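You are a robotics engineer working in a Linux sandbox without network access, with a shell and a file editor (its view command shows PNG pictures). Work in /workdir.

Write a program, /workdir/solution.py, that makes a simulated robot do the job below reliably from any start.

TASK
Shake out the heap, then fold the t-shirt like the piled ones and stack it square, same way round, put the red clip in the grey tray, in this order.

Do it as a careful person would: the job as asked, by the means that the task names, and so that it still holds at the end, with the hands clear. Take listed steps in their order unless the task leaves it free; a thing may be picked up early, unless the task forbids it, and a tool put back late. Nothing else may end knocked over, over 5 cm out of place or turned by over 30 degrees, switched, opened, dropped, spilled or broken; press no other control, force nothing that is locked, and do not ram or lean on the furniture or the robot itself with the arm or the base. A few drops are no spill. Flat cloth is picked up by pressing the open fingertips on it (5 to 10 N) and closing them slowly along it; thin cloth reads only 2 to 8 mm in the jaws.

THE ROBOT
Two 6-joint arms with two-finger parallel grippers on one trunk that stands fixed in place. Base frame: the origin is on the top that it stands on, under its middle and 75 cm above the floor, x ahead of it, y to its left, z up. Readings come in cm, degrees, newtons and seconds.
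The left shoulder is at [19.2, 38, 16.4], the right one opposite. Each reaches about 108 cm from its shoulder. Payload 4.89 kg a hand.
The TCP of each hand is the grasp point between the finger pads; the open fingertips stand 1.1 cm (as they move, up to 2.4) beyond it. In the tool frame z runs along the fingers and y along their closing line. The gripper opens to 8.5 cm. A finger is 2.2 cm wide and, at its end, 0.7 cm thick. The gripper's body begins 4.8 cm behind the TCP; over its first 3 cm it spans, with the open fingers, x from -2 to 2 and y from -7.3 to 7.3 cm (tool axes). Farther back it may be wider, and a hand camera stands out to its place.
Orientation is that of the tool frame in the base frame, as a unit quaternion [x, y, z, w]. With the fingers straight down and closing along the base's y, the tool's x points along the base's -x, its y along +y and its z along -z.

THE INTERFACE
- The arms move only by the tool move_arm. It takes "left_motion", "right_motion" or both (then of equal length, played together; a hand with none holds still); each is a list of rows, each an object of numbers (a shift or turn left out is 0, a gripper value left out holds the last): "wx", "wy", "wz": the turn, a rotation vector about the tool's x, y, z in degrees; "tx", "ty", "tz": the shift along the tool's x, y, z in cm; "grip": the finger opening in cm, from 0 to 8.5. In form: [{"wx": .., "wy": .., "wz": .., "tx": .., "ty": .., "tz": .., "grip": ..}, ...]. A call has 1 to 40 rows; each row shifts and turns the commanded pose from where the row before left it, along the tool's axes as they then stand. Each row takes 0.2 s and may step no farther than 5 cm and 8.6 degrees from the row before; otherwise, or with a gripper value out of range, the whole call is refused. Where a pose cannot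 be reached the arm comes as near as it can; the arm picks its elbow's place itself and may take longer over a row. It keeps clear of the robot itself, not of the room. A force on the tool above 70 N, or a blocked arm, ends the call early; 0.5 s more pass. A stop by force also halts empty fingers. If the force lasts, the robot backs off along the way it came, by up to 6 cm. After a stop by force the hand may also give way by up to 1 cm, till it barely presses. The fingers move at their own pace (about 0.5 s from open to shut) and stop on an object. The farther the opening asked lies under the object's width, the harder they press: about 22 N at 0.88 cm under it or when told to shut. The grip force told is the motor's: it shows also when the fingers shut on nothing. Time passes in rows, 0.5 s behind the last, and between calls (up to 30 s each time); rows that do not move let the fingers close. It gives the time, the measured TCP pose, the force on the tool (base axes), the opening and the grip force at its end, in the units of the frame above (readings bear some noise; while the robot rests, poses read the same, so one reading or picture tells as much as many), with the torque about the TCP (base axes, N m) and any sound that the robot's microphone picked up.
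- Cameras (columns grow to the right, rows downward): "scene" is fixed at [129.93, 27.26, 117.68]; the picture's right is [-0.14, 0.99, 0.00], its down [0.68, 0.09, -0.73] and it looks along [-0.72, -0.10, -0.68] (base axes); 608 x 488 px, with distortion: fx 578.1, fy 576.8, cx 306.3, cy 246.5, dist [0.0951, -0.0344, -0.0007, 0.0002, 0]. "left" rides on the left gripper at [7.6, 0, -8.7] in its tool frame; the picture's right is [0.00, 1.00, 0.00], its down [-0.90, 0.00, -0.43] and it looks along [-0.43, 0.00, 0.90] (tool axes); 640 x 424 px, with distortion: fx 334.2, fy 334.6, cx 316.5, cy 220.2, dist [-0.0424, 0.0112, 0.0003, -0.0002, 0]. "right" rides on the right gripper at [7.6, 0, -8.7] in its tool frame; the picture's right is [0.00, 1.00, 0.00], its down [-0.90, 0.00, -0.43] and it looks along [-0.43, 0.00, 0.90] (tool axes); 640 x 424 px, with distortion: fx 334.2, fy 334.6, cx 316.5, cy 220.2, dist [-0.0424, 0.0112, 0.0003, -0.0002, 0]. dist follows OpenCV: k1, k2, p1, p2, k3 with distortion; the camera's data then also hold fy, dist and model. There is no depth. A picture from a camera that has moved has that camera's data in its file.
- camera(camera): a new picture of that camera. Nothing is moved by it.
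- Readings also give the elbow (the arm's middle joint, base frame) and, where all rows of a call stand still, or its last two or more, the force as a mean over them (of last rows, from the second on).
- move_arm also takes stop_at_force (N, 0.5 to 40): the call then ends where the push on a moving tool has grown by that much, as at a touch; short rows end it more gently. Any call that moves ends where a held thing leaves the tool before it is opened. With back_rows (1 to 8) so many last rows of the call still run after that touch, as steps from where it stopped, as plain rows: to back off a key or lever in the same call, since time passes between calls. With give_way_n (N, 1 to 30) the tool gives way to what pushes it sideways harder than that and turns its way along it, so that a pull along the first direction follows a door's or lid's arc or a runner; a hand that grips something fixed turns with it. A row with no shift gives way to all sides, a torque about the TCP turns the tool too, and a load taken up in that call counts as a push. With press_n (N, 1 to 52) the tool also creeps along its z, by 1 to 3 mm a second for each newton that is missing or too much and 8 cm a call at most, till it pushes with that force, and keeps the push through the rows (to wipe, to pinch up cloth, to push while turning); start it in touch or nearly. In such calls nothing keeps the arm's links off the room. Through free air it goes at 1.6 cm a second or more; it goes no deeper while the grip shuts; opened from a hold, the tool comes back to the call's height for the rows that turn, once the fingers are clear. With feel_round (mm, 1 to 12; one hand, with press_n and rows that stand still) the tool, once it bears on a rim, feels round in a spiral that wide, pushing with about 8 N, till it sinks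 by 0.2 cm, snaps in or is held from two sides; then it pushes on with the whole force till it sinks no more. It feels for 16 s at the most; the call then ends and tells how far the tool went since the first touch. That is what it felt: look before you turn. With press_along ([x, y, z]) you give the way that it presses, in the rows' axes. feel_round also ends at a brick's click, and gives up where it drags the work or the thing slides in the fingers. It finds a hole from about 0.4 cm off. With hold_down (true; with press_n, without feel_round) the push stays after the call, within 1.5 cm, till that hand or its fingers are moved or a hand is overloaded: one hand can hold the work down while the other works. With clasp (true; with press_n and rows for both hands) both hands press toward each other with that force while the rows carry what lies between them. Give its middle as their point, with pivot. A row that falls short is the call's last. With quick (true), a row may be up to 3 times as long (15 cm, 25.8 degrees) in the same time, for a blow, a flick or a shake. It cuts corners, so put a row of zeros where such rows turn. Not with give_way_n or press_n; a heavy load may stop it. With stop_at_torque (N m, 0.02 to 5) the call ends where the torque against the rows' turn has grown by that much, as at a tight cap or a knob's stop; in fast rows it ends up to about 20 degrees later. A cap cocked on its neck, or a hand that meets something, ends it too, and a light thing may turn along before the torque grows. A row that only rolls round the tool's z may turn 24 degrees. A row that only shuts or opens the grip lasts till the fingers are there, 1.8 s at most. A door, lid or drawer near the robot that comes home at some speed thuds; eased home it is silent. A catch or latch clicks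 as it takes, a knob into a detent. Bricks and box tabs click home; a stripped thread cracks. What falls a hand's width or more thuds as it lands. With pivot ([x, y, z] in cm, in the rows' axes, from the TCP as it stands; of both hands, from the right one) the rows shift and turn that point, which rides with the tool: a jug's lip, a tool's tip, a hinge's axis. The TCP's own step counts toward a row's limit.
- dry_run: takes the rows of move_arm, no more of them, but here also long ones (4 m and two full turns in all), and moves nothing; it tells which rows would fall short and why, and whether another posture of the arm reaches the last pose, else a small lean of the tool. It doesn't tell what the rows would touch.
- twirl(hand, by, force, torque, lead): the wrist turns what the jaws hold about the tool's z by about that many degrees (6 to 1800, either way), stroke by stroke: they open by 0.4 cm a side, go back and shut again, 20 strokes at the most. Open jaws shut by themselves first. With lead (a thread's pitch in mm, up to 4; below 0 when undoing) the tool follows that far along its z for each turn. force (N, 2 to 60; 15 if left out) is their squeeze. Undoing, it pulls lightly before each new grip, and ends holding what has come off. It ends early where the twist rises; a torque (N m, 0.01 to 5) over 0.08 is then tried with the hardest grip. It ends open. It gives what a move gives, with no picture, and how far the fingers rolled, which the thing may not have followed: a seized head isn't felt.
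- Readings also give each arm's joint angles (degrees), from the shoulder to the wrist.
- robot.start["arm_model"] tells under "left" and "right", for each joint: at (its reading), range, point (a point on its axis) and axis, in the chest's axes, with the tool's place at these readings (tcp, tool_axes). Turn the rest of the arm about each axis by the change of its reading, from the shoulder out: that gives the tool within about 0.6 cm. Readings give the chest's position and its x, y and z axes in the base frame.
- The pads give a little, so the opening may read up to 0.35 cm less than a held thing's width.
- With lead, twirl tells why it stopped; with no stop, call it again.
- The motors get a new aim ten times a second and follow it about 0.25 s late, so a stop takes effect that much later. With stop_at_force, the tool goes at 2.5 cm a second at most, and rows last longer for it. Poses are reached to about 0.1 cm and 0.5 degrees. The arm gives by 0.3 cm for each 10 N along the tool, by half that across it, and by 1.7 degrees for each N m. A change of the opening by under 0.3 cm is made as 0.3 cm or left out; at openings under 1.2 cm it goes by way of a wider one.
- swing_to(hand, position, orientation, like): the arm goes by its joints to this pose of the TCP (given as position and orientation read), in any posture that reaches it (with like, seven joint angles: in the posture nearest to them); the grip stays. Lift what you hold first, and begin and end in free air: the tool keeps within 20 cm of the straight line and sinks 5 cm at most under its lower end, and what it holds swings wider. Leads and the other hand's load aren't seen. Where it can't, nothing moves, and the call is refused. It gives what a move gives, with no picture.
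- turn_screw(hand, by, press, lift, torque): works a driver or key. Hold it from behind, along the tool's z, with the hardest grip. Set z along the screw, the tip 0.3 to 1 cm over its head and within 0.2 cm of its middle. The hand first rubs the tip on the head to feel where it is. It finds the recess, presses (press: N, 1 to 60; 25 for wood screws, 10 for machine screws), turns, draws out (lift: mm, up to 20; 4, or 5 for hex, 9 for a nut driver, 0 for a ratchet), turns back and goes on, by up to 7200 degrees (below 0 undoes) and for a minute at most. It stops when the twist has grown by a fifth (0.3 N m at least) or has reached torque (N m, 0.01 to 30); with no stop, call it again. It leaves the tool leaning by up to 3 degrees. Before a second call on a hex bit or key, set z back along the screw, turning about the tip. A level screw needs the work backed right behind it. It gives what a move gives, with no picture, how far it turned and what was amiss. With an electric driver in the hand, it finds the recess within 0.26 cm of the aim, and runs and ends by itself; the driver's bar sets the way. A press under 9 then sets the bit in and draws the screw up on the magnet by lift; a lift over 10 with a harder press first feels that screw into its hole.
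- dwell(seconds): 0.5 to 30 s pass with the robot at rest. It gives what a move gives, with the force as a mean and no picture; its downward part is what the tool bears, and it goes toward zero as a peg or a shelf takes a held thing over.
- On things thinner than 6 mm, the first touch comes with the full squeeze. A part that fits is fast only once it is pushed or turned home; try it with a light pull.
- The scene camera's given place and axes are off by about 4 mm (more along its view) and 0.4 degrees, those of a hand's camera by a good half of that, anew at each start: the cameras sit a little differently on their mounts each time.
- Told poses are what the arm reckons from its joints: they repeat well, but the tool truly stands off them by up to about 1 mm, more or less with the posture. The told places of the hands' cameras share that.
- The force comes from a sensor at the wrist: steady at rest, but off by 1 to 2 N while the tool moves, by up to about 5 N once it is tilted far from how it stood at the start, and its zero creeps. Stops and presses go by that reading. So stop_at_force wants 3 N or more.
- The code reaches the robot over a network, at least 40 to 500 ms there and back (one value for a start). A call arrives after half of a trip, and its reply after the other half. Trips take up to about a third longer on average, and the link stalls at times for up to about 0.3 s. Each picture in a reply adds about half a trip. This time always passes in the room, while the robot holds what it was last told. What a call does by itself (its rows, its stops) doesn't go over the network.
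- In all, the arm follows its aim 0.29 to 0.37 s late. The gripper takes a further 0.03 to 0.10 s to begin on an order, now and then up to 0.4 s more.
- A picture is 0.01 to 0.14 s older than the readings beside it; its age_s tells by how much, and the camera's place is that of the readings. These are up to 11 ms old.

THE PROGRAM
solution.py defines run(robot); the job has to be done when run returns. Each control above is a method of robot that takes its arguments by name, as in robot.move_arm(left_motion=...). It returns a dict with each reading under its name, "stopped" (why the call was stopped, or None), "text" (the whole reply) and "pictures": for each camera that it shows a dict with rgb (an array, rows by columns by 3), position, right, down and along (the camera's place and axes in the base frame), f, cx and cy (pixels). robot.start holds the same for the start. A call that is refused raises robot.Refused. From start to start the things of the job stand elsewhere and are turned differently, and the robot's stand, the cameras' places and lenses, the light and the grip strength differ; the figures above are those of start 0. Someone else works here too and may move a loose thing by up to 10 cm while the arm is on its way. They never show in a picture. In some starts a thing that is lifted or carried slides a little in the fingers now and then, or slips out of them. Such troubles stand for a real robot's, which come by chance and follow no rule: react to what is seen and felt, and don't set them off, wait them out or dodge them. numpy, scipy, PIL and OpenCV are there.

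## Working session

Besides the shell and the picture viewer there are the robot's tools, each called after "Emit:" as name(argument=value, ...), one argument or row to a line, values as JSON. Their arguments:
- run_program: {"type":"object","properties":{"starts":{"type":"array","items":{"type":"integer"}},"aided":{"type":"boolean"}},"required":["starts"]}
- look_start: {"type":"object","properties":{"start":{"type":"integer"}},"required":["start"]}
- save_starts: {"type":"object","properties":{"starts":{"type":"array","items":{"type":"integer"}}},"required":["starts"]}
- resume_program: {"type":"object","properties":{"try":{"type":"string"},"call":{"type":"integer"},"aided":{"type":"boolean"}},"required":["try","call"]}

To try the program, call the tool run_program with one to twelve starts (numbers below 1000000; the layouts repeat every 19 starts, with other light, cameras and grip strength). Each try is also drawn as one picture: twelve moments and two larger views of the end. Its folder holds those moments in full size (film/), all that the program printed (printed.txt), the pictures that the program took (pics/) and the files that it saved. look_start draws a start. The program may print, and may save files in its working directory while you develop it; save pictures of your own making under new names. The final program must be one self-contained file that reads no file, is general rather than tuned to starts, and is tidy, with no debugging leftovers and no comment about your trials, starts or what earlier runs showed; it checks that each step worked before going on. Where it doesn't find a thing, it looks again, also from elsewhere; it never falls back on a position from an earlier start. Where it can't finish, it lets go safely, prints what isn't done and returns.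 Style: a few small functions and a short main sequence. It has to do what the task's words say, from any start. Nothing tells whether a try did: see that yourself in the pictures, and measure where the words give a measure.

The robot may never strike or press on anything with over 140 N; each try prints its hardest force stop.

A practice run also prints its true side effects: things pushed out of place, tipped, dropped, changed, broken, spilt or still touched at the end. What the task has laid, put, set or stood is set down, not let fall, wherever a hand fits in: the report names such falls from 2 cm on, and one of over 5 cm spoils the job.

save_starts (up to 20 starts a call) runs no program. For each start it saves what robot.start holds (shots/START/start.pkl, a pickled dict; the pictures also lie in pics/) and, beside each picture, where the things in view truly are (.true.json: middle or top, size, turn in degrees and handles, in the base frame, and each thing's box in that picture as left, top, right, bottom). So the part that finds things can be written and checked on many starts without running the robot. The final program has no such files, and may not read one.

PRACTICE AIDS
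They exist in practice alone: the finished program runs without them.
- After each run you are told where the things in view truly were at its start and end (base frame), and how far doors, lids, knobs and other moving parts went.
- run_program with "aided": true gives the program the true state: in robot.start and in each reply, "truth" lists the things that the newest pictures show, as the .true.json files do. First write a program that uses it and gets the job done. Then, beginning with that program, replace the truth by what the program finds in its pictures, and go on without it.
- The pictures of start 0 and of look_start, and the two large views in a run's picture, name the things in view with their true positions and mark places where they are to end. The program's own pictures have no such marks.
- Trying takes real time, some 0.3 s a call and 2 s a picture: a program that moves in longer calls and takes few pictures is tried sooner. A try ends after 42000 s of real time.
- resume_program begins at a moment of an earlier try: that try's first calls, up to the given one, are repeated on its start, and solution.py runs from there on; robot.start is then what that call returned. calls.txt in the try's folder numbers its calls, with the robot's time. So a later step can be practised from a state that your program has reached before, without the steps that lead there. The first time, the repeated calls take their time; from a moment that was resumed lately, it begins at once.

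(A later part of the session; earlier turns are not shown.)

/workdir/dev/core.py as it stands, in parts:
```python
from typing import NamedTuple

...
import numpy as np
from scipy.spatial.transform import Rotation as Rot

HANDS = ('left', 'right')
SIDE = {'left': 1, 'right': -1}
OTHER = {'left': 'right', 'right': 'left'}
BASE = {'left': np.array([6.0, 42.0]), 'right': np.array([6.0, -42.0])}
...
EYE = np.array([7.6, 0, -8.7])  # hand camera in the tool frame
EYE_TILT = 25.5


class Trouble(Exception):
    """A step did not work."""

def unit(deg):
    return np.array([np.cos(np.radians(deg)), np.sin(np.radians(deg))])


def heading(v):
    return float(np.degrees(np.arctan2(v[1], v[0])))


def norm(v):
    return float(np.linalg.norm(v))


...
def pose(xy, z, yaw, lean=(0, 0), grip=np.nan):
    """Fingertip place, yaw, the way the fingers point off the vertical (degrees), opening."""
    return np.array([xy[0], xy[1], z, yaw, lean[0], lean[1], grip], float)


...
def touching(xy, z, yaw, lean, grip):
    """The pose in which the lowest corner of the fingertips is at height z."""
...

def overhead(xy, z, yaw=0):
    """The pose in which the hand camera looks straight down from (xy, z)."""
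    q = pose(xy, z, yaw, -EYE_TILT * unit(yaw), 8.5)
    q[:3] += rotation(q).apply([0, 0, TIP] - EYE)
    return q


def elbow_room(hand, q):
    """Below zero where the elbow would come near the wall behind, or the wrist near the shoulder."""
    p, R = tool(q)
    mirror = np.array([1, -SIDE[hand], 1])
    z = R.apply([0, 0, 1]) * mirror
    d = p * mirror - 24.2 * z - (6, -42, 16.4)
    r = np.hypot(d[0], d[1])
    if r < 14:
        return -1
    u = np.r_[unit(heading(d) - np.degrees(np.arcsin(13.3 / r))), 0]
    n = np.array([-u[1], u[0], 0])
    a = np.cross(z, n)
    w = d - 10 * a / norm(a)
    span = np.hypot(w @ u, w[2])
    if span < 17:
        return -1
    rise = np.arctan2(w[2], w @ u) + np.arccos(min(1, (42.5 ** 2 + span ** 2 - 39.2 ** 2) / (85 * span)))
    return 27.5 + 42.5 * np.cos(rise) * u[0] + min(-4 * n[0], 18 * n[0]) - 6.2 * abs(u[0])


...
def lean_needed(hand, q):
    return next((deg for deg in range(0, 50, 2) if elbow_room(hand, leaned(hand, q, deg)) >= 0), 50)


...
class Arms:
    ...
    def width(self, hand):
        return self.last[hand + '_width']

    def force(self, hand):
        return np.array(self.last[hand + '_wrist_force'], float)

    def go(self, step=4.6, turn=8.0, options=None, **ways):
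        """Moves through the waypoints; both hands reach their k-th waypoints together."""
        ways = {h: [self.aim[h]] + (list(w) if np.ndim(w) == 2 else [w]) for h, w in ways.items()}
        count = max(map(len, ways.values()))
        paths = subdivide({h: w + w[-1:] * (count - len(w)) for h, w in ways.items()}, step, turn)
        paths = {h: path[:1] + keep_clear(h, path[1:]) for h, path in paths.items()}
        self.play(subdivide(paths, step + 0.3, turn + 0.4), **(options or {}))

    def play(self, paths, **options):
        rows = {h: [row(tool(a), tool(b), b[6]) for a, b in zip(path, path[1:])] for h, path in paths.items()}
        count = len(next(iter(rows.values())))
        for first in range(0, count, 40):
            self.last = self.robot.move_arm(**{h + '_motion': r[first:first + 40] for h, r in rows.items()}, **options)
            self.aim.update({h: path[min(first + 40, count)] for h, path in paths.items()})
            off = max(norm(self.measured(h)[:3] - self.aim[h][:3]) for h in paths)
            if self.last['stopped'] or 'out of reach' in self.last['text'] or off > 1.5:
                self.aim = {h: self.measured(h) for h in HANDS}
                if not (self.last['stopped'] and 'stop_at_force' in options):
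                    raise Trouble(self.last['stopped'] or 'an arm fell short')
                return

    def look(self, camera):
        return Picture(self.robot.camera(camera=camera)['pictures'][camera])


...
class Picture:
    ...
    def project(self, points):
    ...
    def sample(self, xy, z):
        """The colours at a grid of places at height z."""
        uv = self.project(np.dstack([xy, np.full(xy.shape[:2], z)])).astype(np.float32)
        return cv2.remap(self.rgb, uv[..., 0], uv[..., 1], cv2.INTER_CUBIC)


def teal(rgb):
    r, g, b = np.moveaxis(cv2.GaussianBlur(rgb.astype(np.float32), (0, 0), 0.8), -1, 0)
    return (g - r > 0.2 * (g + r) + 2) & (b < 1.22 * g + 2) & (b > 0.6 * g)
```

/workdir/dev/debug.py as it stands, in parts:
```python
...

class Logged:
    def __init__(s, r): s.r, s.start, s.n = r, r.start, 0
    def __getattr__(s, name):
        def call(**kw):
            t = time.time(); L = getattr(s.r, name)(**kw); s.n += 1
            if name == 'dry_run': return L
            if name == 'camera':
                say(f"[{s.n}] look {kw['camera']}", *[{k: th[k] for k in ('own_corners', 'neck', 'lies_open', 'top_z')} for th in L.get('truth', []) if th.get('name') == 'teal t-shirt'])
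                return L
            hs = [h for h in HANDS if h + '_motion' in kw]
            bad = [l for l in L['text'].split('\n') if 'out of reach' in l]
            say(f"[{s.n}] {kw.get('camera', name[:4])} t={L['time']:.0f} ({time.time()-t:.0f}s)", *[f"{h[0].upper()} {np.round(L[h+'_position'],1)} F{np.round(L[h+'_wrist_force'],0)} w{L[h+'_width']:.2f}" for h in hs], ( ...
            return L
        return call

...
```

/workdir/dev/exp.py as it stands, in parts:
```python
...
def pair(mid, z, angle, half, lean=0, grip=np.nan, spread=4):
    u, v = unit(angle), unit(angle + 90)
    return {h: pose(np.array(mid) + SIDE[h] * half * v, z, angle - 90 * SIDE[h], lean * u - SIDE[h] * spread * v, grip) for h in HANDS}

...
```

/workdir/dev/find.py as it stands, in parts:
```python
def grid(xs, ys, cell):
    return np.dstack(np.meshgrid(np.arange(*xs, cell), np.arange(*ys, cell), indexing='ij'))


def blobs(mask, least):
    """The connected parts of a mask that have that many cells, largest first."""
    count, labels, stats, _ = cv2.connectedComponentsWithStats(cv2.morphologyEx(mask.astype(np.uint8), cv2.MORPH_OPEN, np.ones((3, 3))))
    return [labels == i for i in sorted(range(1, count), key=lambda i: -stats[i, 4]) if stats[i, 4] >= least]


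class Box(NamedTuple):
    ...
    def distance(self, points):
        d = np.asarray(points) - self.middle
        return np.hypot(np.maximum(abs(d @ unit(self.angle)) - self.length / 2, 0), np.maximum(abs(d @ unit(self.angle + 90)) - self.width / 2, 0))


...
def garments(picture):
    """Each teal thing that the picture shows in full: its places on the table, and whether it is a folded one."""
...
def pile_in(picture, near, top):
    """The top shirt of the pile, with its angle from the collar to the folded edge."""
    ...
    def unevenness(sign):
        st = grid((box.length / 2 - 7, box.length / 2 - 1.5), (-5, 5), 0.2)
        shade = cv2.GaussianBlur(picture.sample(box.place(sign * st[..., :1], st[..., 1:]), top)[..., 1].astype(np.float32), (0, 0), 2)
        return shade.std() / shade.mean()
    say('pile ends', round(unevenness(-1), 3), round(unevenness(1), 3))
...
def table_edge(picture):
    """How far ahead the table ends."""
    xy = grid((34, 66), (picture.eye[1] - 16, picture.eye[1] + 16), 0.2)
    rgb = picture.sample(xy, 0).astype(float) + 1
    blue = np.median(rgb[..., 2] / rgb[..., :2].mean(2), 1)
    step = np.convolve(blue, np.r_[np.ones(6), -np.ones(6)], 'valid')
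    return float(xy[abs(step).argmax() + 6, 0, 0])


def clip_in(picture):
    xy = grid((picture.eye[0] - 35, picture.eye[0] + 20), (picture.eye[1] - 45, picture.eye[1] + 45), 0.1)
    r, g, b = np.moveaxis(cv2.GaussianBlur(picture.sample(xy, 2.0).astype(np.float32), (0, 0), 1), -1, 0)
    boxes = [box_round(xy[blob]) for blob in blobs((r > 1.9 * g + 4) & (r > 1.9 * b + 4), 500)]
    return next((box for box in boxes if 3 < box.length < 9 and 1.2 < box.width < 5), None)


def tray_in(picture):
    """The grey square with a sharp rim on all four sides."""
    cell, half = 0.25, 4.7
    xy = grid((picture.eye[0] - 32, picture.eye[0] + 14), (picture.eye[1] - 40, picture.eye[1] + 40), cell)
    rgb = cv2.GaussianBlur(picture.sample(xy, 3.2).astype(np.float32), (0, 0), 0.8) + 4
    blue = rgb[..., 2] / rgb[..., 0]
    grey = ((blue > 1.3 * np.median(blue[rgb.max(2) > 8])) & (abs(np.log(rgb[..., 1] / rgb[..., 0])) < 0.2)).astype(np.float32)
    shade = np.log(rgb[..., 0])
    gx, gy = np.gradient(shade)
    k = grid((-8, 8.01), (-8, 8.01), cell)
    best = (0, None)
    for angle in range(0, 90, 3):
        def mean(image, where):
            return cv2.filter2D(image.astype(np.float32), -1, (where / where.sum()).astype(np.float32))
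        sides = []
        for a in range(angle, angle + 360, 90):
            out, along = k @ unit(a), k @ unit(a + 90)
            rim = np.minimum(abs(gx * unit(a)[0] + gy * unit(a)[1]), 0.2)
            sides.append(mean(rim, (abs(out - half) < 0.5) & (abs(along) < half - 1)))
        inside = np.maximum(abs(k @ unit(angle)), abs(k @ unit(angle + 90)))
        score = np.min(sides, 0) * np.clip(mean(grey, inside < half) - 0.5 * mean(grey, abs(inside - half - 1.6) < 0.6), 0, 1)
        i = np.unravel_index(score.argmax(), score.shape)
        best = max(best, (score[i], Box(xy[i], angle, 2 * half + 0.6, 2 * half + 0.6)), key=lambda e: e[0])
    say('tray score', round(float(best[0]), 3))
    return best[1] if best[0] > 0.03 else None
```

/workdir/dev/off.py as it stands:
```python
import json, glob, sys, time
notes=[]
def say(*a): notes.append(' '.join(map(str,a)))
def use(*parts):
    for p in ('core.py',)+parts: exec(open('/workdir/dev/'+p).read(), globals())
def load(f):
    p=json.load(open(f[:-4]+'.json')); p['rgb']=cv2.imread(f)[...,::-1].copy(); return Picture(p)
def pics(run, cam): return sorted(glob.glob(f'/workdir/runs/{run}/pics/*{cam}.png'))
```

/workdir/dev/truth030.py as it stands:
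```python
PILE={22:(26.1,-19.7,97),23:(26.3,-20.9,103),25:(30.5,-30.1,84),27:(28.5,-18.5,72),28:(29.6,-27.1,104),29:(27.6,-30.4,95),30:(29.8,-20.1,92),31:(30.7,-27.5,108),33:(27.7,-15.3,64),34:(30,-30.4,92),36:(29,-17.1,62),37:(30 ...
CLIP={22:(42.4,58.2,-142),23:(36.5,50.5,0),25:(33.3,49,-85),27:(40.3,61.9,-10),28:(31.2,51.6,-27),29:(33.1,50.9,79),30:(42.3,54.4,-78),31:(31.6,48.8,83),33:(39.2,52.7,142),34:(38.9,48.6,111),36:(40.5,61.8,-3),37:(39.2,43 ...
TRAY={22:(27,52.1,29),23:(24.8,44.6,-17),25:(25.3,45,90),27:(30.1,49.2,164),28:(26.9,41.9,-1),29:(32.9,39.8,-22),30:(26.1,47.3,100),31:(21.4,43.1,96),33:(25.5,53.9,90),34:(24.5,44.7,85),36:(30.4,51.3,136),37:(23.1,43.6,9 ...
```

```bash
cd /workdir
python3 - <<'EOF'
s=open('dev/core.py').read()
s=s.replace('''def overhead(xy, z, yaw=0):
    """The pose in which the hand camera looks straight down from (xy, z)."""
    q = pose(xy, z, yaw, -EYE_TILT * unit(yaw), 8.5)''','''def overhead(xy, z, yaw=0, tilt=0):
    """The pose in which the hand camera looks down from (xy, z), tilted toward the yaw."""
    q = pose(xy, z, yaw, (tilt - EYE_TILT) * unit(yaw), 8.5)''')
s=s.replace('''def elbow_room(''','''def pair(middle, z, angle, half, ahead=0, aside=0, inward=4):
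    """Both hands side by side, facing the angle, their jaws closing along it."""
    u, v = unit(angle), unit(angle + 90)
    return {h: pose(middle + SIDE[h] * half * v, z, angle - 90 * SIDE[h], ahead * u + (aside - SIDE[h] * inward) * v) for h in HANDS}


def elbow_room(''')
s=s.replace('''    def play(self''','''    def together(self, *pairs, **how):
        self.go(**{h: [p[h] for p in pairs] for h in HANDS}, **how)

    def play(self''')
s=s.replace('''    def force(self''','''    def holds(self, hand):
        return 0.08 < self.width(hand) < 2.0

    def force(self''')
open('dev/core.py','w').write(s)

s=open('dev/find.py').read()
s=s.replace('''        shade = cv2.GaussianBlur(picture.sample(box.place(sign * st[..., :1], st[..., 1:]), top)[..., 1].astype(np.float32), (0, 0), 2)
        return shade.std() / shade.mean()''','''        shade = picture.sample(box.place(sign * st[..., :1], st[..., 1:]), top)[..., 1].astype(np.float32)
        shade = cv2.GaussianBlur(shade - shade.mean(1, keepdims=True), (0, 0), 2) / shade.mean()
        return (shade - shade.mean(0)).std()''')
s=s.replace('''    rgb = picture.sample(xy, 0).astype(float) + 1
    blue = np.median(rgb[..., 2] / rgb[..., :2].mean(2), 1)
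''','''    rgb = picture.sample(xy, 0)
    blue = np.ma.median(np.ma.array(rgb[..., 2] / (rgb[..., :2].mean(2) + 1), mask=teal(rgb)), 1)
    blue = blue.filled(blue[:10].mean() if blue[:10].count() else blue.min())
''')
s=s.replace('def tray_in(picture):','def tray_in(picture, edge):').replace("grid((picture.eye[0] - 32, picture.eye[0] + 14), (picture.eye[1] - 40, picture.eye[1] + 40), cell)","grid((4, edge), (picture.eye[1] - 40, picture.eye[1] + 40), cell)")
s+='''

def hidden_by(pile, picture, xy, z):
    """The places at height z that the picture shows the pile at."""
    on_top = picture.eye[:2] + (xy - picture.eye[:2]) * (picture.eye[2] - pile.top) / (picture.eye[2] - z)
    return np.minimum(pile.distance(xy), pile.distance(on_top)) < 1.0


class Outline:
    """The shirt's shape on the table, with s along the angle and t to the left of it."""

    def __init__(self, picture, pile, origin, angle, z=0.4):
        self.origin, self.angle = np.array(origin, float), angle
        st = grid((-12, 55), (-34, 34), 0.2)
        xy = self.place(st[..., :1], st[..., 1:])
        found = blobs(teal(picture.sample(xy, z)) & ~hidden_by(pile, picture, xy, z), 150 / 0.2 ** 2)
        if not found:
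            raise Trouble('the shirt is not where it was laid')
        self.s, self.t = st[found[0]].T
        self.area = len(self.s) * 0.2 ** 2

    def place(self, s, t):
        return self.origin + s * unit(self.angle) + t * unit(self.angle + 90)

    def side(self, s, sign):
        """How far the cloth reaches to one side at s."""
        return (sign * self.t[abs(self.s - s) < 0.5]).max(initial=-34)

    def start(self, t):
        """Where the cloth begins at t."""
        return self.s[abs(self.t - t) < 0.5].min(initial=55)


def squared(picture, pile, origin, angle, stretch, z=0.4):
    """The outline in the frame of its own middle line and near end."""
    for _ in range(2):
        o = Outline(picture, pile, origin, angle, z)
        start = np.median([o.start(t) for t in (-6, -3, 0, 3, 6)])
        s = start + np.linspace(*stretch, 12)
        slope, shift = theilslopes([(o.side(v, 1) - o.side(v, -1)) / 2 for v in s], s, method='joint')[:2]
        origin, angle = o.place(start, shift + slope * start), angle + np.degrees(np.arctan(slope))
    return Outline(picture, pile, origin, angle, z)


def lowest_tip(pictures, top):
    """The point a little above the lowest tip of the cloth that hangs from top, from its silhouettes."""
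    cell = 0.4
    cloud = np.stack(np.meshgrid(np.arange(-17, 17, cell), np.arange(-17, 17, cell), np.arange(-58, -10, cell), indexing='ij'), -1) + top
    inside = np.ones(cloud.shape[:3], bool)
    for picture in pictures:
        mask = cv2.dilate(cv2.morphologyEx(teal(picture.rgb).astype(np.uint8), cv2.MORPH_OPEN, np.ones((3, 3))), np.ones((5, 5)))
        u, v = np.round(picture.project(cloud[inside])).astype(int).T
        inside[inside] = np.pad(mask, 1)[np.clip(v + 1, 0, mask.shape[0] + 1), np.clip(u + 1, 0, mask.shape[1] + 1)]
    labels, count = ndimage.label(inside)
    if not count:
        raise Trouble('no cloth hangs from the hand')
    points = cloud[labels == np.bincount(labels[inside]).argmax()]
    tip = points[points[:, 2].argmin()]
    for rise in (0.4, 1.2, 2.0):
        ring = points[(abs(points[:, 2] - points[:, 2].min() - rise) < 0.3) & (np.linalg.norm(points[:, :2] - tip[:2], axis=1) < 2)]
        tip = ring.mean(0) if len(ring) else tip
    return tip
'''
open('dev/find.py','w').write(s)
s=open('dev/core.py').read()
s=s.replace('from scipy.spatial.transform import Rotation as Rot\n','from scipy import ndimage\nfrom scipy.spatial.transform import Rotation as Rot\nfrom scipy.stats import theilslopes\n')
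open('dev/core.py','w').write(s)
EOF
cat > dev/survey.py <<'EOF'


# ---------------------------------------------------------------- the work place

class Room(NamedTuple):
    edge: float  # front edge of the table
    pile: Box
    lane: Box    # where the hem's middle is to lie, and the way to the collar


PARK = {'left': pose((38, 26), 25, -45), 'right': pose((38, -22), 22, 45)}


def view(arms, xy, z=62, hand='left'):
    """A picture from above, the other hand out of the way."""
    low = arms.aim[hand][2] < 20
    arms.go(**{hand: [PARK[hand]] * int(low) + [overhead(xy, z)], OTHER[hand]: PARK[OTHER[hand]]})
    return arms.look(hand)


def search(arms, find, what, *views):
    for args in views:
        found = find(view(arms, *args))
        if found is not None:
            return found
    raise Trouble(f'{what} was not found')


def measure_pile(arms, near, top):
    views = [((max(near[0] + dx, 32), near[1] + dy), z, 'right') for dx, dy, z in ((4, 0, 48), (7, 4, 55), (7, -8, 55))]
    return search(arms, lambda p: pile_in(p, near, top), 'the pile', *views)


def feel_height(arms, xy):
    lean = (-25, 0)
    arms.go(right=touching(xy, 16, 0, lean, 0))
    arms.go(right=touching(xy, 0.5, 0, lean, 0), options={'stop_at_force': 3})
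    top = arms.aim['right'][2] - touching(xy, 0, 0, lean, 0)[2]
    arms.go(right=arms.at('right', (3, 0, 16)))
    return top


def choose_lane(things):
    """The place for the spread shirt that keeps clearest of the things and of the left arm's base."""
    body = [(s, t) for s in range(0, 26, 2) for t in (-16.5, 16.5)]
    fingers = [(2, -20), (2, 20)] + [(s, t) for s in (28, 31, 34, 37) for t in (-27, -22, 22, 27)]
    s, t = np.array(body + fingers).T[..., None]

    def cost(lane):
        crowding = sum((np.maximum(2.5 - thing.distance(lane.place(s, t)), 0) ** 2).sum() for thing in things)
        return crowding + 2 * max(0, 18 - norm(lane.place(2, 16) - BASE['left'])) ** 2 + 0.2 * abs(lane.middle[1] - 7) + 0.1 * abs(lane.angle)
    return min((Box(np.array([HEM_X + 16 * max(0, np.sin(np.radians(a))) - 0.04 * abs(a), y]), a, 0, 0)
                for y in np.arange(3, 16, 0.5) for a in range(-6, 13, 2)), key=cost)


def survey(arms):
    arms.go(**{h: np.r_[max(arms.aim[h][0], 38), np.clip(arms.aim[h][1], *span), 32, 0, 0, 0, np.nan]
               for h, span in (('left', (26, 58)), ('right', (-40, -22)))})
    picture = view(arms, (38, 32))
    edge = table_edge(picture)
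    things = [box for box in (tray_in(picture, edge), clip_in(picture)) if box]
    near = search(arms, lambda p: next((xy.mean(0) for xy, folded in garments(p) if folded), None), 'the pile',
                  ((36, -22), 55, 'right'), ((40, -42), 60, 'right'), ((38, 10),), ((38, 50),))
    pile = measure_pile(arms, near, feel_height(arms, near))
    room = Room(edge, pile, choose_lane(things + [pile]))
    say('room', room)
    return room
EOF
cat > dev/grip.py <<'EOF'


# ---------------------------------------------------------------- taking and laying cloth

class Hold(NamedTuple):
    """A pinch: the inner finger's place, the way to the outer one, the tool's yaw and lean; and where it is carried."""
    spot: np.ndarray
    out: np.ndarray
    yaw: float
    lean: np.ndarray
    travel: np.ndarray = None
    z: float = 0.0

    def fingers(self, grip, z):
        return touching(self.spot + self.out * grip / 2, z, self.yaw, self.lean, grip)


def level_hold(hand, spot, out, yaw, **carry):
    """A pinch with both fingertips on the table, leaning no more than the elbow needs."""
    holds = [Hold(spot, out, yaw, sign * deg * unit(yaw), **carry) for deg in range(0, 46, 2) for sign in (1, -1)]
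    return next((k for k in holds if all(elbow_room(hand, k.fingers(4, z)) >= 0 for z in (0, 8))), holds[0])


def pinch(arms, holds, opening=4.0, height=0.0):
    """Presses the open fingertips on the cloth and draws the outer one to the inner one."""
    for attempt in range(3):
        arms.go(**{h: k.fingers(opening, height + 5) for h, k in holds.items()})
        free = {h: arms.force(h)[2] for h in holds}
        arms.go(**{h: [k.fingers(opening, height + z) for z in (2, 0.7, 0.1)] for h, k in holds.items()})
        sink = {h: np.clip((6 + 3 * attempt - arms.force(h)[2] + free[h]) / 30, 0, 0.5) for h in holds}
        arms.go(**{h: [k.fingers(opening * f, height + 0.1 - sink[h]) for f in (1, 0.75, 0.5, 0.25, 0, 0)] for h, k in holds.items()})
        holds = {h: k._replace(spot=k.spot - 0.7 * k.out) for h, k in holds.items() if not arms.holds(h)}
        if not holds:
            return
        arms.go(**{h: arms.at(h, (0, 0, 3), opening) for h in holds})
    raise Trouble('the fingers did not get the cloth')


def check_held(arms, *hands):
    if not all(map(arms.holds, hands or HANDS)):
        raise Trouble('the cloth slipped out')


def let_go(arms, **away):
    """Opens and draws off, so that the held edge falls the way given."""
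    steps = ((0.3, 0.2, 1.5), (0.8, 0.5, 3), (1.6, 1.2, 3), (3, 4, 3), (3, 8, 3))
    arms.go(**{h: [arms.at(h, (*(d * u), up), grip) for d, up, grip in steps] for h, u in away.items()})


def take_edge(arms, shirt, t_left, t_right, facing=None):
    """Pinches the near edge of the outline at two places and returns half their distance."""
    facing = shirt.angle if facing is None else facing
    holds = {h: level_hold(h, shirt.place(shirt.start(t) + 2.3, t), -unit(shirt.angle), facing - 90 * SIDE[h])
             for h, t in zip(HANDS, (t_left, t_right))}
    arms.go(**{h: [np.r_[PARK[h][:3], k.yaw, 0, 0, 4], k.fingers(4, 9)] for h, k in holds.items()})
    pinch(arms, holds)
    return norm(holds['left'].spot - holds['right'].spot) / 2
EOF
cat > dev/spread.py <<'EOF'


# ---------------------------------------------------------------- shaking out

def middle_y(room):
    return room.lane.place(28, 0)[1]


def hanger(room, hand):
    return pose((42, middle_y(room)), 68, -90 * SIDE[hand], (0, -45 * SIDE[hand]))


def level(hand, xy, z, swing=0, back=0, grip=np.nan):
    """The hand nearly level, pointing at (xy, z) from its own side."""
    yaw = -SIDE[hand] * (90 + swing)
    return pose(xy - back * unit(yaw), z, yaw, (90 - EYE_TILT) * unit(yaw), grip)


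def shirt_in(picture, pile):
    xy = grid((-5, 62), (-70, 95), 0.3)
    found = blobs(teal(picture.sample(xy, 3.0)) & ~hidden_by(pile, picture, xy, 3.0), 100 / 0.3 ** 2)
    if found:
        depth = cv2.distanceTransform(found[0].astype(np.uint8), cv2.DIST_L2, 5)
        return xy[depth > 0.9 * depth.max()].mean(0), found[0].sum() * 0.3 ** 2


def lift_heap(arms, room):
    """Takes the shirt anywhere with the left hand and hangs it up."""
    def find(picture):
        return shirt_in(picture, room.pile)
    for attempt in range(4):
        near = search(arms, find, 'the shirt', ((38, 28),), ((38, 0),), ((38, 55),))[0]
        xy, area = search(arms, find, 'the shirt', ((max(near[0] + 3, 36), min(near[1], 56)), 52), ((38, 28),))
        hold = Hold(xy - 2 * unit(45), unit(45), -45, np.array([0, np.clip(xy[1] - 45, 0, 22)]))
        arms.go(left=hold.fingers(4, 17))
        if area < 480 and attempt < 2:
            z = 5.5 - 3 * attempt
            arms.go(left=[hold.fingers(4, z)] + [touching(xy, z - 0.1 * i, hold.yaw, hold.lean, grip) for i, grip in enumerate((3, 2, 1, 0, 0))])
        else:
            pinch(arms, {'left': hold}, height=0.2)
        arms.go(left=arms.at('left', (0, 0, 14)))
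        if arms.holds('left'):
            top = hanger(room, 'left')
            arms.go(left=[pose(((xy[0] + 46) / 2, min(xy[1], 58)), 44, -70), pose((46, (xy[1] + top[1]) / 2), 56, -90), top],
                    right=[pose((46, -28), 32, 90), level('right', top[:2], 38, 40, 18, 7)])
            return check_held(arms, 'left')
    raise Trouble('the heap could not be taken')


def take_lowest(arms, hand, drop):
    """Takes the lowest tip of what the other hand holds; returns the length of cloth between the hands."""
    top = arms.aim[OTHER[hand]][:3]
    for _ in range(3):
        pictures = []
        for swing in (40, 20, 0):
            arms.go(**{hand: level(hand, top[:2], top[2] - drop, swing, 18, 7)})
            pictures.append(arms.look(hand))
        check_held(arms, OTHER[hand])
        tip = lowest_tip(pictures, top)
        say('tip', tip.round(1), round(norm(top - tip), 1))
        arms.go(**{hand: [level(hand, tip[:2], tip[2] + dz, 0, back, grip) for dz, back, grip in
                          ((-5, 7, 5.5), (-5, -1.8, 5.5), (-0.8, -1.8, 5.5), (-0.7, -1.8, 3), (-0.6, -1.8, 0), (-0.5, -1.8, 0), (-0.4, -1.8, 0))]})
        if arms.holds(hand):
            return norm(top - tip)
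        drop = top[2] - tip[2]
        arms.go(**{hand: level(hand, tip[:2], tip[2] - 5, 0, 8, 7)})
    raise Trouble('the hanging tip could not be taken')


def hand_over(arms, room, taker, length):
    """Raises the tip just taken; the other hand comes down beside it and lets go."""
    giver, low, high = OTHER[taker], arms.at(taker), hanger(room, taker)
    ways = {taker: [], giver: []}
    for f, a in ((0.25, 45), (0.6, 90), (1, 125)):
        ways[taker].append(low + (high - low) * f)
        ways[giver].append(np.r_[ways[taker][-1][:3] + max(0.75 * length, 14) * np.r_[0, SIDE[giver] * unit(a)[1], unit(a)[0]], hanger(room, giver)[3:]])
    arms.go(**ways)
    away = np.array([0, SIDE[giver], 1.0])
    arms.go(**{giver: [arms.at(giver, d * away, 7) for d in (0.3, 0.6, 0.9, 5)] + [arms.at(giver, (10, 8 * SIDE[giver], 0))]})
    check_held(arms, taker)


def take_two_ends(arms, room):
    """From the heap to two far ends of the shirt, held level; returns half their distance."""
    lift_heap(arms, room)
    hand, length = 'right', take_lowest(arms, 'right', 32)
    for _ in range(3):
        hand_over(arms, room, hand, length)
        hand = OTHER[hand]
        length = take_lowest(arms, hand, 42)
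        if length > 38:
            break
    start = {h: arms.at(h) for h in HANDS}
    end = pair(np.array([room.edge - 12, middle_y(room)]), 48, 0, length / 2, inward=25)
    ways = {h: [start[h] + (end[h] - start[h]) * f for f in (1 / 3, 2 / 3, 1)] for h in HANDS}
    for a, b in zip(*(ways[h][:2] for h in HANDS)):
        gap = (a - b)[:3] * (0.85 * length / norm((a - b)[:3]) - 1) / 2
        a[:3] += gap
        b[:3] -= gap
    arms.go(**ways)
    return length / 2


def shake(arms):
    arms.play({h: [arms.at(h, (0, 0, dz)) for dz in (0, -10, -10, 0, 0, -10, -10, 0, 0, 0)] for h in HANDS}, quick=True)
    check_held(arms)


def lay_forward(arms, room, half):
    """Shakes the shirt and lays it so that what hangs lowest lies nearest to the robot."""
    def at(back, z, inward):
        return pair(np.array([room.edge - back, middle_y(room)]), z, 0, half, inward=inward)
    arms.together(at(12, 48, 25))
    shake(arms)
    arms.together(at(30, 34, 10), at(30, 29, 10), at(4, 2, 10), step=3.5)
    let_go(arms, **{h: np.array([0.3, 0.6 * SIDE[h]]) for h in HANDS})
    return Outline(view(arms, (38, middle_y(room))), room.pile, (10, middle_y(room)), 0)


def near_corners(shirt):
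    """The two ends of the near edge."""
    near = shirt.s < shirt.s.min() + 9
    s, t = shirt.s[near], shirt.t[near]
    return [np.array([s[i], t[i]]) for i in ((t - s).argmax(), (-t - s).argmax())]


def take_hem(arms, shirt, facing=None):
    left, right = near_corners(shirt)
    if not 25 < norm(left - right) < 37:
        raise Trouble('the hem does not lie open')
    ends = (left[1] - 1.7, right[1] + 1.7)
    return take_edge(arms, shirt, *(ends if facing is None else ends[::-1]), facing) + 0.2


def find_hem(arms, room):
    """Ends with the hands on the two corners of the hem."""
    shirt = lay_forward(arms, room, take_two_ends(arms, room))
    left, right = near_corners(shirt)
    say('near corners', left, right, shirt.area)
    if norm(left - right) < 25:
        # a sleeve and the hem were held, and the other sleeve lies nearest: change to both sleeves
        tip = shirt.t[shirt.s < shirt.s.min() + 2].mean()
        ends = (tip, shirt.t.min() + 2.5) if tip > (shirt.t.max() + shirt.t.min()) / 2 else (shirt.t.max() - 2.5, tip)
        half = min(take_edge(arms, shirt, *ends), 22)
        arms.go(**{h: arms.at(h, (0, 0, 15)) for h in HANDS})
        shirt = lay_forward(arms, room, half)
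        say('near corners', *near_corners(shirt), shirt.area)
    return take_hem(arms, shirt)


def lay_by_hem(arms, room, half):
    """Shakes the shirt and draws it in over the table's edge, which smooths the sleeves and the collar."""
    lane = room.lane
    edge = (room.edge - lane.middle[0]) / unit(lane.angle)[0]

    def at(s, z):
        return pair(lane.place(s, 0), z, lane.angle, half, inward=0)
    arms.together(at(edge - 14, 25), at(edge - 9, 53))
    shake(arms)
    arms.together(at(edge + 7, 44), at(edge + 7, 25), at(edge - 2, 10), at(2.3, 3), at(2, 2))
    check_held(arms)
    let_go(arms, **{h: -0.6 * unit(lane.angle) for h in HANDS})
    arms.go(**{h: arms.at(h, (14, 0, 6)) for h in HANDS})
    return squared(view(arms, (38, middle_y(room))), room.pile, lane.middle, lane.angle, (3, 20))


def turn_round(arms, room, half):
    """Puts the hem down a quarter turn round, changes hands, and turns on."""
    x, y = room.edge - 17.5, middle_y(room)
    arms.together(pair(np.array([x, y]), 22, 0, half), *(pair(np.array([x + 2, y + 8 * a / 90]), 40, a, half) for a in (0, 30, 60, 90)))
    arms.together(pair(np.array([x + 1, y + 12]), 20, 90, half), pair(np.array([x, y - 5]), 2, 90, half), step=3.5)
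    let_go(arms, **{h: np.array([0, -0.6]) for h in HANDS})
    half = take_hem(arms, Outline(view(arms, (38, y)), room.pile, (x, y - 7), 90), facing=-90)
    arms.together(*(pair(np.array([x + 2, y - 5 + 5 * (a + 90) / 90]), z, a, half) for a, z in ((-90, 15), (-90, 36), (-60, 40), (-30, 40), (0, 40))))
    return half


def lies_flat(shirt, room):
    sides = [shirt.side(s, sign) for s in range(3, 23, 3) for sign in (1, -1)]
    say('flat?', shirt.origin.round(1), round(shirt.angle, 1), round(min(sides), 1), round(max(sides), 1), round(shirt.t.min(), 1), round(shirt.t.max(), 1), round(shirt.s.max(), 1), round(shirt.area))
    return (14 < min(sides) and max(sides) < 17.5 and min(shirt.t.max(), -shirt.t.min()) > 18.5
            and shirt.s.max() > min(40.5, room.edge - shirt.origin[0]))


def front_is_up(arms, room, shirt):
    y = shirt.place(40, 0)[1]
    arms.go(left=[pose((50, y + 14), 36, -90), overhead((room.edge + 17, y), 25, -170, 35)])
    picture = arms.look('left')
    arms.go(left=pose((46, y + 14), 28, -70))
    return TRUE_FRONT[0]


def spread_out(arms, room):
    """From the heap to a shirt that lies flat, its back up and its hem toward the robot."""
    half = find_hem(arms, room)
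    for _ in range(5):
        shirt = lay_by_hem(arms, room, half)
        flat = lies_flat(shirt, room)
        wrong_face = flat and front_is_up(arms, room, shirt)
        if flat and not wrong_face:
            return shirt
        half = take_hem(arms, shirt)
        if wrong_face:
            half = turn_round(arms, room, half)
    raise Trouble('the shirt did not come to lie flat')
EOF
cat > dev/fold.py <<'EOF'


# ---------------------------------------------------------------- folding and stacking

def turn_over(arms, roll, holds):
    """Pinches an edge with both hands and carries it over in a low arc."""
    pinch(arms, holds)
    ways = {h: unit(heading(k.travel)) for h, k in holds.items()}
    arms.go(**{h: [touching(k.spot + k.travel * (1 - np.cos(np.pi * f)) / 2, 0.38 * norm(k.travel) * np.sin(np.pi * f) + k.z * f,
                            k.yaw, k.lean - roll * f * ways[h], 0) for f in np.linspace(0, 1, 9)[1:]] for h, k in holds.items()})
    let_go(arms, **ways)


def fold_side(arms, shirt, sign, half):
    """Turns one side over along the line half from the middle: one hand at the hem, one at the sleeve."""
    near = 'left' if sign > 0 else 'right'
    far = OTHER[near]
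    out = sign * unit(shirt.angle + 90)
    reach = sign * shirt.t
    cuff = min(shirt.s[reach > reach.max() - 3.5].mean(), 32.5)
    holds = {}
    for hand, s, inset, spare, z in ((near, 2.2, 2.0, 0.0, 1.0), (far, cuff, 2.3, 1.0, 1.6)):
        t = shirt.side(max(s, 3), sign) - inset
        spot = shirt.place(s, sign * t)
        yaw = -20 if (hand, sign) == ('left', 1) else shirt.angle
        lean = -np.clip(90 - 3 * norm(spot + 2 * out - BASE[hand]), 16, 46) * unit(yaw)
        holds[hand] = Hold(spot, sign * unit(yaw + 90), yaw, lean, -(2 * (t - half) - spare) * out, z)
    aside = {h: pose(shirt.place(s, SIDE[h] * 16), 17, holds[h].yaw, holds[h].lean) for h, s in ((near, 20), (far, 33))}
    arms.go(**{near: [aside[near], holds[near].fingers(4, 8)], far: aside[far]})
    arms.go(**{far: holds[far].fingers(4, 10)})
    turn_over(arms, 30, holds)
    arms.go(**{far: aside[far]})
    arms.go(**{near: aside[near]})


def fold_half(arms, shirt, crease):
    """Turns the hem end over along the line crease from the hem."""
    u = unit(shirt.angle)
    holds = {}
    for hand in HANDS:
        s = 2.5 + max(0, 13.2 - shirt.place(2.5, -6.2)[0])
        holds[hand] = level_hold(hand, shirt.place(s, SIDE[hand] * 6.2), -u, shirt.angle - 90 * SIDE[hand], travel=(2 * (crease - s) - 1) * u, z=2.2)
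    holds['right'] = holds['right']._replace(lean=holds['left'].lean / 2)
    arms.together(pair(shirt.place(20, 0), 18, shirt.angle, 12), {h: k.fingers(4, 8) for h, k in holds.items()})
    turn_over(arms, 45, holds)


def fold(arms, room, shirt):
    """Returns the folded shirt's outline, from its folded edge on, and the length of its hem half."""
    half = room.pile.width / 2 + 0.2
    fold_side(arms, shirt, -1, half)
    fold_side(arms, shirt, 1, half)
    strip = squared(view(arms, (38, middle_y(room))), room.pile, shirt.origin, shirt.angle, (3, 32), 0.8)
    sides = [strip.side(s, sign) for s in range(2, 35, 4) for sign in (1, -1)]
    say('strip', strip.origin.round(1), round(strip.angle, 1), np.round(sides, 1).tolist(), round(strip.t.min(), 1), round(strip.t.max(), 1))
    if min(sides) < half - 1.5 or abs(strip.t).max() > half + 1.8:
        raise Trouble('the sides did not fold straight')
    fold_half(arms, strip, LENGTH - room.pile.length - 0.3)
    bundle = squared(view(arms, (38, middle_y(room))), room.pile, strip.place(20, 0), strip.angle, (2, 12), 1.2)
    crease = (bundle.origin - shirt.origin) @ unit(shirt.angle)
    say('bundle', bundle.origin.round(1), round(bundle.angle, 1), round(crease, 1), round(bundle.t.min(), 1), round(bundle.t.max(), 1), round(bundle.s.max(), 1), [round(bundle.start(t), 1) for t in (-6, 0, 6)])
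    if abs(LENGTH - crease - room.pile.length - 0.5) > 2 or abs(bundle.t).max() > half + 2.2:
        raise Trouble('the shirt did not fold to the size of the pile')
    return bundle, crease


def stack(arms, room, bundle, crease):
    """Hangs the bundle from its folded edge and draws it over the near edge of the pile."""
    pile = measure_pile(arms, room.pile.middle, room.pile.top)
    u, v = unit(bundle.angle), unit(bundle.angle + 90)
    holds = {h: Hold(bundle.place(bundle.start(SIDE[h] * 6.2) + 3.2, SIDE[h] * 6.2), -u, bundle.angle - 90 * SIDE[h], 12 * u - SIDE[h] * 4 * v) for h in HANDS}
    arms.together(pair(bundle.place(4, 0), 22, bundle.angle, 12), {h: k.fingers(5.5, 9) for h, k in holds.items()})
    pinch(arms, holds, 5.5)
    arms.together(*(pair(bundle.place(s, 0), z, bundle.angle, 6.2, ahead) for s, z, ahead in ((5, 8, 6), (12, 22, -10), (12, 31, -25))))
    check_held(arms)

    def at(d, up, ahead, aside):
        return pair(pile.place(d - pile.length / 2, 0), pile.top + up, pile.angle, 6.2, ahead, aside)
    hem = crease - 4.6
    arms.together(at(8, 26, -40, -10), at(-2.3, 26, -48, -20), at(-2.3, hem, -48, -20))
    arms.together(at(3, hem - 0.4, -45, -12), at(10, 11, -42, 0), at(16, 5, -40, 0), at(pile.length - 2.6, 1.3, -40, 0), step=3.5)
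    check_held(arms)
    let_go(arms, **{h: unit(pile.angle) for h in HANDS})
    arms.go(left=PARK['left'])
    picture = view(arms, (max(pile.middle[0] + 4, 32), pile.middle[1]), 48, 'right')
    xy = grid((pile.middle[0] - 22, pile.middle[0] + 22), (pile.middle[1] - 22, pile.middle[1] + 22), 0.15)
    points = xy[blobs(teal(picture.sample(xy, pile.top + 0.6)), 1)[0]] - pile.middle
    s, t = points @ unit(pile.angle), points @ unit(pile.angle + 90)
    say('beyond', np.round([-s.min() - pile.length / 2, s.max() - pile.length / 2, -t.min() - pile.width / 2, t.max() - pile.width / 2], 1))
EOF
cat > dev/clip.py <<'EOF'


# ---------------------------------------------------------------- the clip

SEARCH_VIEWS = (((40, 48), 48), ((38, 28),), ((42, 58), 56), ((38, 0),))


def hover(arms, find, box, place):
    """Goes to place(box) and looks again from there, until the thing is seen where it was aimed at."""
    for _ in range(4):
        arms.go(left=place(box))
        seen = find(arms.look('left'))
        if seen is None:
            raise Trouble('a thing went out of sight')
        moved, box = norm(seen.middle - box.middle), seen
        if moved < 0.8:
            break
    return box


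def move_clip(arms, room, clip, tray):
    def outward(box):
        return heading(box.middle - BASE['left'])

    def tool_at(xy, z, yaw, grip=np.nan):
        return np.r_[touching(xy, z, yaw, -lean * unit(yaw), 3)[:6], grip]

    def across(box, z, grip=4.2):
        yaws = sorted((box.angle + k for k in (-180, 0, 180)), key=lambda a: abs(a - outward(box) + 20))[:2]
        return next((q for q in (tool_at(box.middle, z, a, grip) for a in yaws) if elbow_room('left', q) >= 0), tool_at(box.middle, z, yaws[0], grip))
    lean = np.clip(75 - 3 * norm(tray.middle - BASE['left']), 20, 40)
    clip = hover(arms, clip_in, clip, lambda box: across(box, 9))
    arms.go(left=[across(clip, 9), across(clip, 4.2)])
    arms.go(left=across(clip, 0.9), options={'stop_at_force': 6})
    low = arms.aim['left'][2] < across(clip, 1.6)[2]
    arms.go(left=[arms.at('left', (0, 0, 0.02 * i), clip.width - 1 if low else 4.2) for i in range(3)])
    arms.go(left=arms.at('left', (0, 0, 9)))
    say('clip', clip, low, arms.width('left'), arms.last['left_grasp_force'])
    if not low or arms.width('left') < clip.width - 0.8:
        raise Trouble('the clip was not gripped')
    tray = hover(arms, lambda p: tray_in(p, room.edge), tray, lambda box: tool_at(box.middle + 5 * unit(outward(box)), 13, outward(box)))
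    arms.go(left=[tool_at(tray.middle, z, outward(tray)) for z in (7, 3.5)])
    arms.go(left=tool_at(tray.middle, 0, outward(tray)), options={'stop_at_force': 3})
    arms.go(left=[arms.at('left', (0, 0, up), arms.width('left') + 1.2) for up in (0.05, 0.1, 0.15, 4, 12)])


def stow_clip(arms, room):
    def both(picture):
        clip, tray = clip_in(picture), tray_in(picture, room.edge)
        return (clip, tray) if clip and tray else None
    for attempt in range(5):
        clip, tray = search(arms, both, 'the clip or the tray', *SEARCH_VIEWS)
        say('clip and tray', clip, tray)
        if tray._replace(length=5, width=5).distance(clip.middle) == 0:
            return
        try:
            if attempt < 4:
                move_clip(arms, room, clip, tray)
        except Trouble as trouble:
            say('trouble', trouble)
            put_down(arms, room)
    raise Trouble('the clip did not stay in the tray')
EOF
cat > dev/main.py <<'EOF'


# ---------------------------------------------------------------- the job

def put_down(arms, room):
    """Lowers whatever is held onto the free part of the table, opens and clears the hands."""
    hands = [h for h in HANDS if 0.08 < arms.width(h) and arms.last[h + '_grasp_force'] > 3 and arms.aim[h][2] > 5]
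    with suppress(Trouble):
        arms.go(**{h: arms.at(h, (0, 0, max(0, 14 - arms.aim[h][2]))) for h in hands or HANDS})
        if hands:
            half = np.clip(norm((arms.aim['left'] - arms.aim['right'])[:3]) / 2, 7, 14) if len(hands) == 2 else 0
            spot = np.array([room.edge - 18, middle_y(room)])
            arms.go(**{h: [pair(spot, z, 0, half)[h] for z in (np.clip(arms.aim[h][2], 14, 40), 4)] if h in hands else PARK[h] for h in HANDS})
            arms.go(**{h: arms.at(h, (0, 0, -3.5)) for h in hands}, options={'stop_at_force': 4})
    with suppress(Trouble):
        arms.go(**{h: [arms.at(h, (0, 0, up), 5) for up in (0.3, 0.6, 0.9, max(1, 16 - arms.aim[h][2]))] for h in HANDS})
    for hand in sorted(HANDS, key=lambda h: -arms.aim[h][0]):
        with suppress(Trouble):
            arms.go(**{hand: PARK[hand]})


def do_shirt(arms, room):
    for attempt in range(ATTEMPTS):
        try:
            return stack(arms, room, *fold(arms, room, spread_out(arms, room)))
        except Trouble as trouble:
            print('Shirt:', trouble)
            say('TROUBLE', trouble)
            put_down(arms, room)
    raise Trouble('the shirt is not folded and stacked')


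def run(robot):
    arms = Arms(Logged(robot))
    room = survey(arms)
    do_shirt(arms, room)
    stow_clip(arms, room)
    arms.together(PARK)
EOF
python3 - <<'EOF'
s=open('/workdir/dev/core.py').read()
s=s.replace('from typing import','from contextlib import suppress\nfrom typing import').replace('EYE_TILT = 25.5\n','EYE_TILT = 25.5\nHEM_X = 10.7                    # nearest to the robot that both hands can work on the hem\nLENGTH = 43.2                   # of the shirt, from hem to collar\nATTEMPTS = 1\n')
open('/workdir/dev/core.py','w').write(s)
s=open('/workdir/dev/debug.py').read()
s=s.replace('class Logged:','TRUE_FRONT = [False]\nclass Logged:')
s=s.replace("""                say(f"[{s.n}] look {kw['camera']}", *[{k: th[k] for k in ('own_corners', 'neck', 'lies_open', 'top_z')} for th in L.get('truth', []) if th.get('name') == 'teal t-shirt'])
""","""                T = [th for th in L.get('truth', []) if th.get('name') == 'teal t-shirt' and 'own_corners' in th]
                for th in T: TRUE_FRONT[0] = th['own_corners'][0][1] > th['own_corners'][1][1]
                say(f"[{s.n}] look {kw['camera']}", *[str([th[k] for k in ('own_corners', 'neck', 'lies_open')]).replace(' ', '') for th in T])
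""")
open('/workdir/dev/debug.py','w').write(s)
EOF
cat > dev/build.sh <<'EOF'
#!/bin/bash
# build.sh [body file or -]: whole program with logging; an optional body overrides run()
cd /workdir/dev; cat core.py find.py survey.py grip.py spread.py fold.py clip.py main.py debug.py "$@" > /workdir/solution.py; python3 -m pyflakes /workdir/solution.py 2>/dev/null | head; python3 -m py_compile /workdir/solution.py
EOF
chmod +x dev/build.sh; dev/build.sh
python3 - <<'EOF'
exec(open('/workdir/dev/off.py').read()); use('find.py','survey.py','grip.py','spread.py','truth030.py')
for s in PILE:
    L=load(pics(f'030_start{s}','left')[-1]); R=load(pics(f'030_start{s}','right')[-1]); notes.clear()
    b=pile_in(R,PILE[s],4.8); c=clip_in(L); e=table_edge(L); t=tray_in(L,e); lane=choose_lane([b,c,t]); room=Room(e,b,lane)
    print(s,'edge',round(e,1),round(table_edge(R),1),(t.middle-TRAY[s][:2]).round(1),*notes,'lane',lane.middle.round(1),lane.angle,'heap',np.round(shirt_in(L,b)[0]),round(shirt_in(L,b)[1]),[lean_needed(h,hanger(room,h)) for h in HANDS])
EOF
```

```text
22 edge 50.2 50.4 [ 0.  -0.1] pile ends 0.06 0.015 tray score 0.05 lane [11.2  9.5] 2 heap [27. 18.] 233 [0, 0]
23 edge 45.4 45.4 [-0.3  0.4] pile ends 0.061 0.014 tray score 0.079 lane [11.2  8.5] 2 heap [38. 71.] 249 [0, 0]
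25 edge 50.4 50.4 [ 0.2 -0.6] pile ends 0.061 0.015 tray score 0.058 lane [10.7  7.5] 0 heap [27.  8.] 246 [0, 0]
27 edge 50.8 50.2 [0.6 0.3] pile ends 0.058 0.013 tray score 0.058 lane [12.6 10. ] 8 heap [26. 19.] 241 [0, 0]
28 edge 50.2 50.4 [0.1 0.8] pile ends 0.059 0.02 tray score 0.049 lane [11.7  7. ] 4 heap [26. 11.] 264 [0, 0]
29 edge 50.6 50.6 [ 0.4 -0.4] pile ends 0.057 0.014 tray score 0.077 lane [10.6  9.5] -2 heap [26. 11.] 264 [0, 0]
30 edge 50.4 50.2 [-0.4 -0.6] pile ends 0.059 0.019 tray score 0.056 lane [12.6  9. ] 8 heap [26. 16.] 255 [0, 0]
31 edge 50.6 50.6 [-0.1  0.3] pile ends 0.058 0.023 tray score 0.068 lane [12.1  7. ] 6 heap [26. 12.] 260 [0, 0]
33 edge 50.4 50.2 [-0.2  0. ] pile ends 0.06 0.014 tray score 0.059 lane [12.6 11.5] 8 heap [26. 21.] 243 [0, 0]
34 edge 50.4 50.6 [-0.2  0. ] pile ends 0.058 0.015 tray score 0.073 lane [10.7  8.5] 0 heap [26. 10.] 244 [0, 0]
36 edge 50.8 50.2 [-0.1 -0.3] pile ends 0.055 0.014 tray score 0.064 lane [13.5 10.5] 12 heap [28. 18.] 227 [0, 0]
37 edge 50.4 50.4 [-0.1  0. ] pile ends 0.058 0.015 tray score 0.056 lane [11.7  7. ] 4 heap [26. 11.] 260 [0, 0]
```

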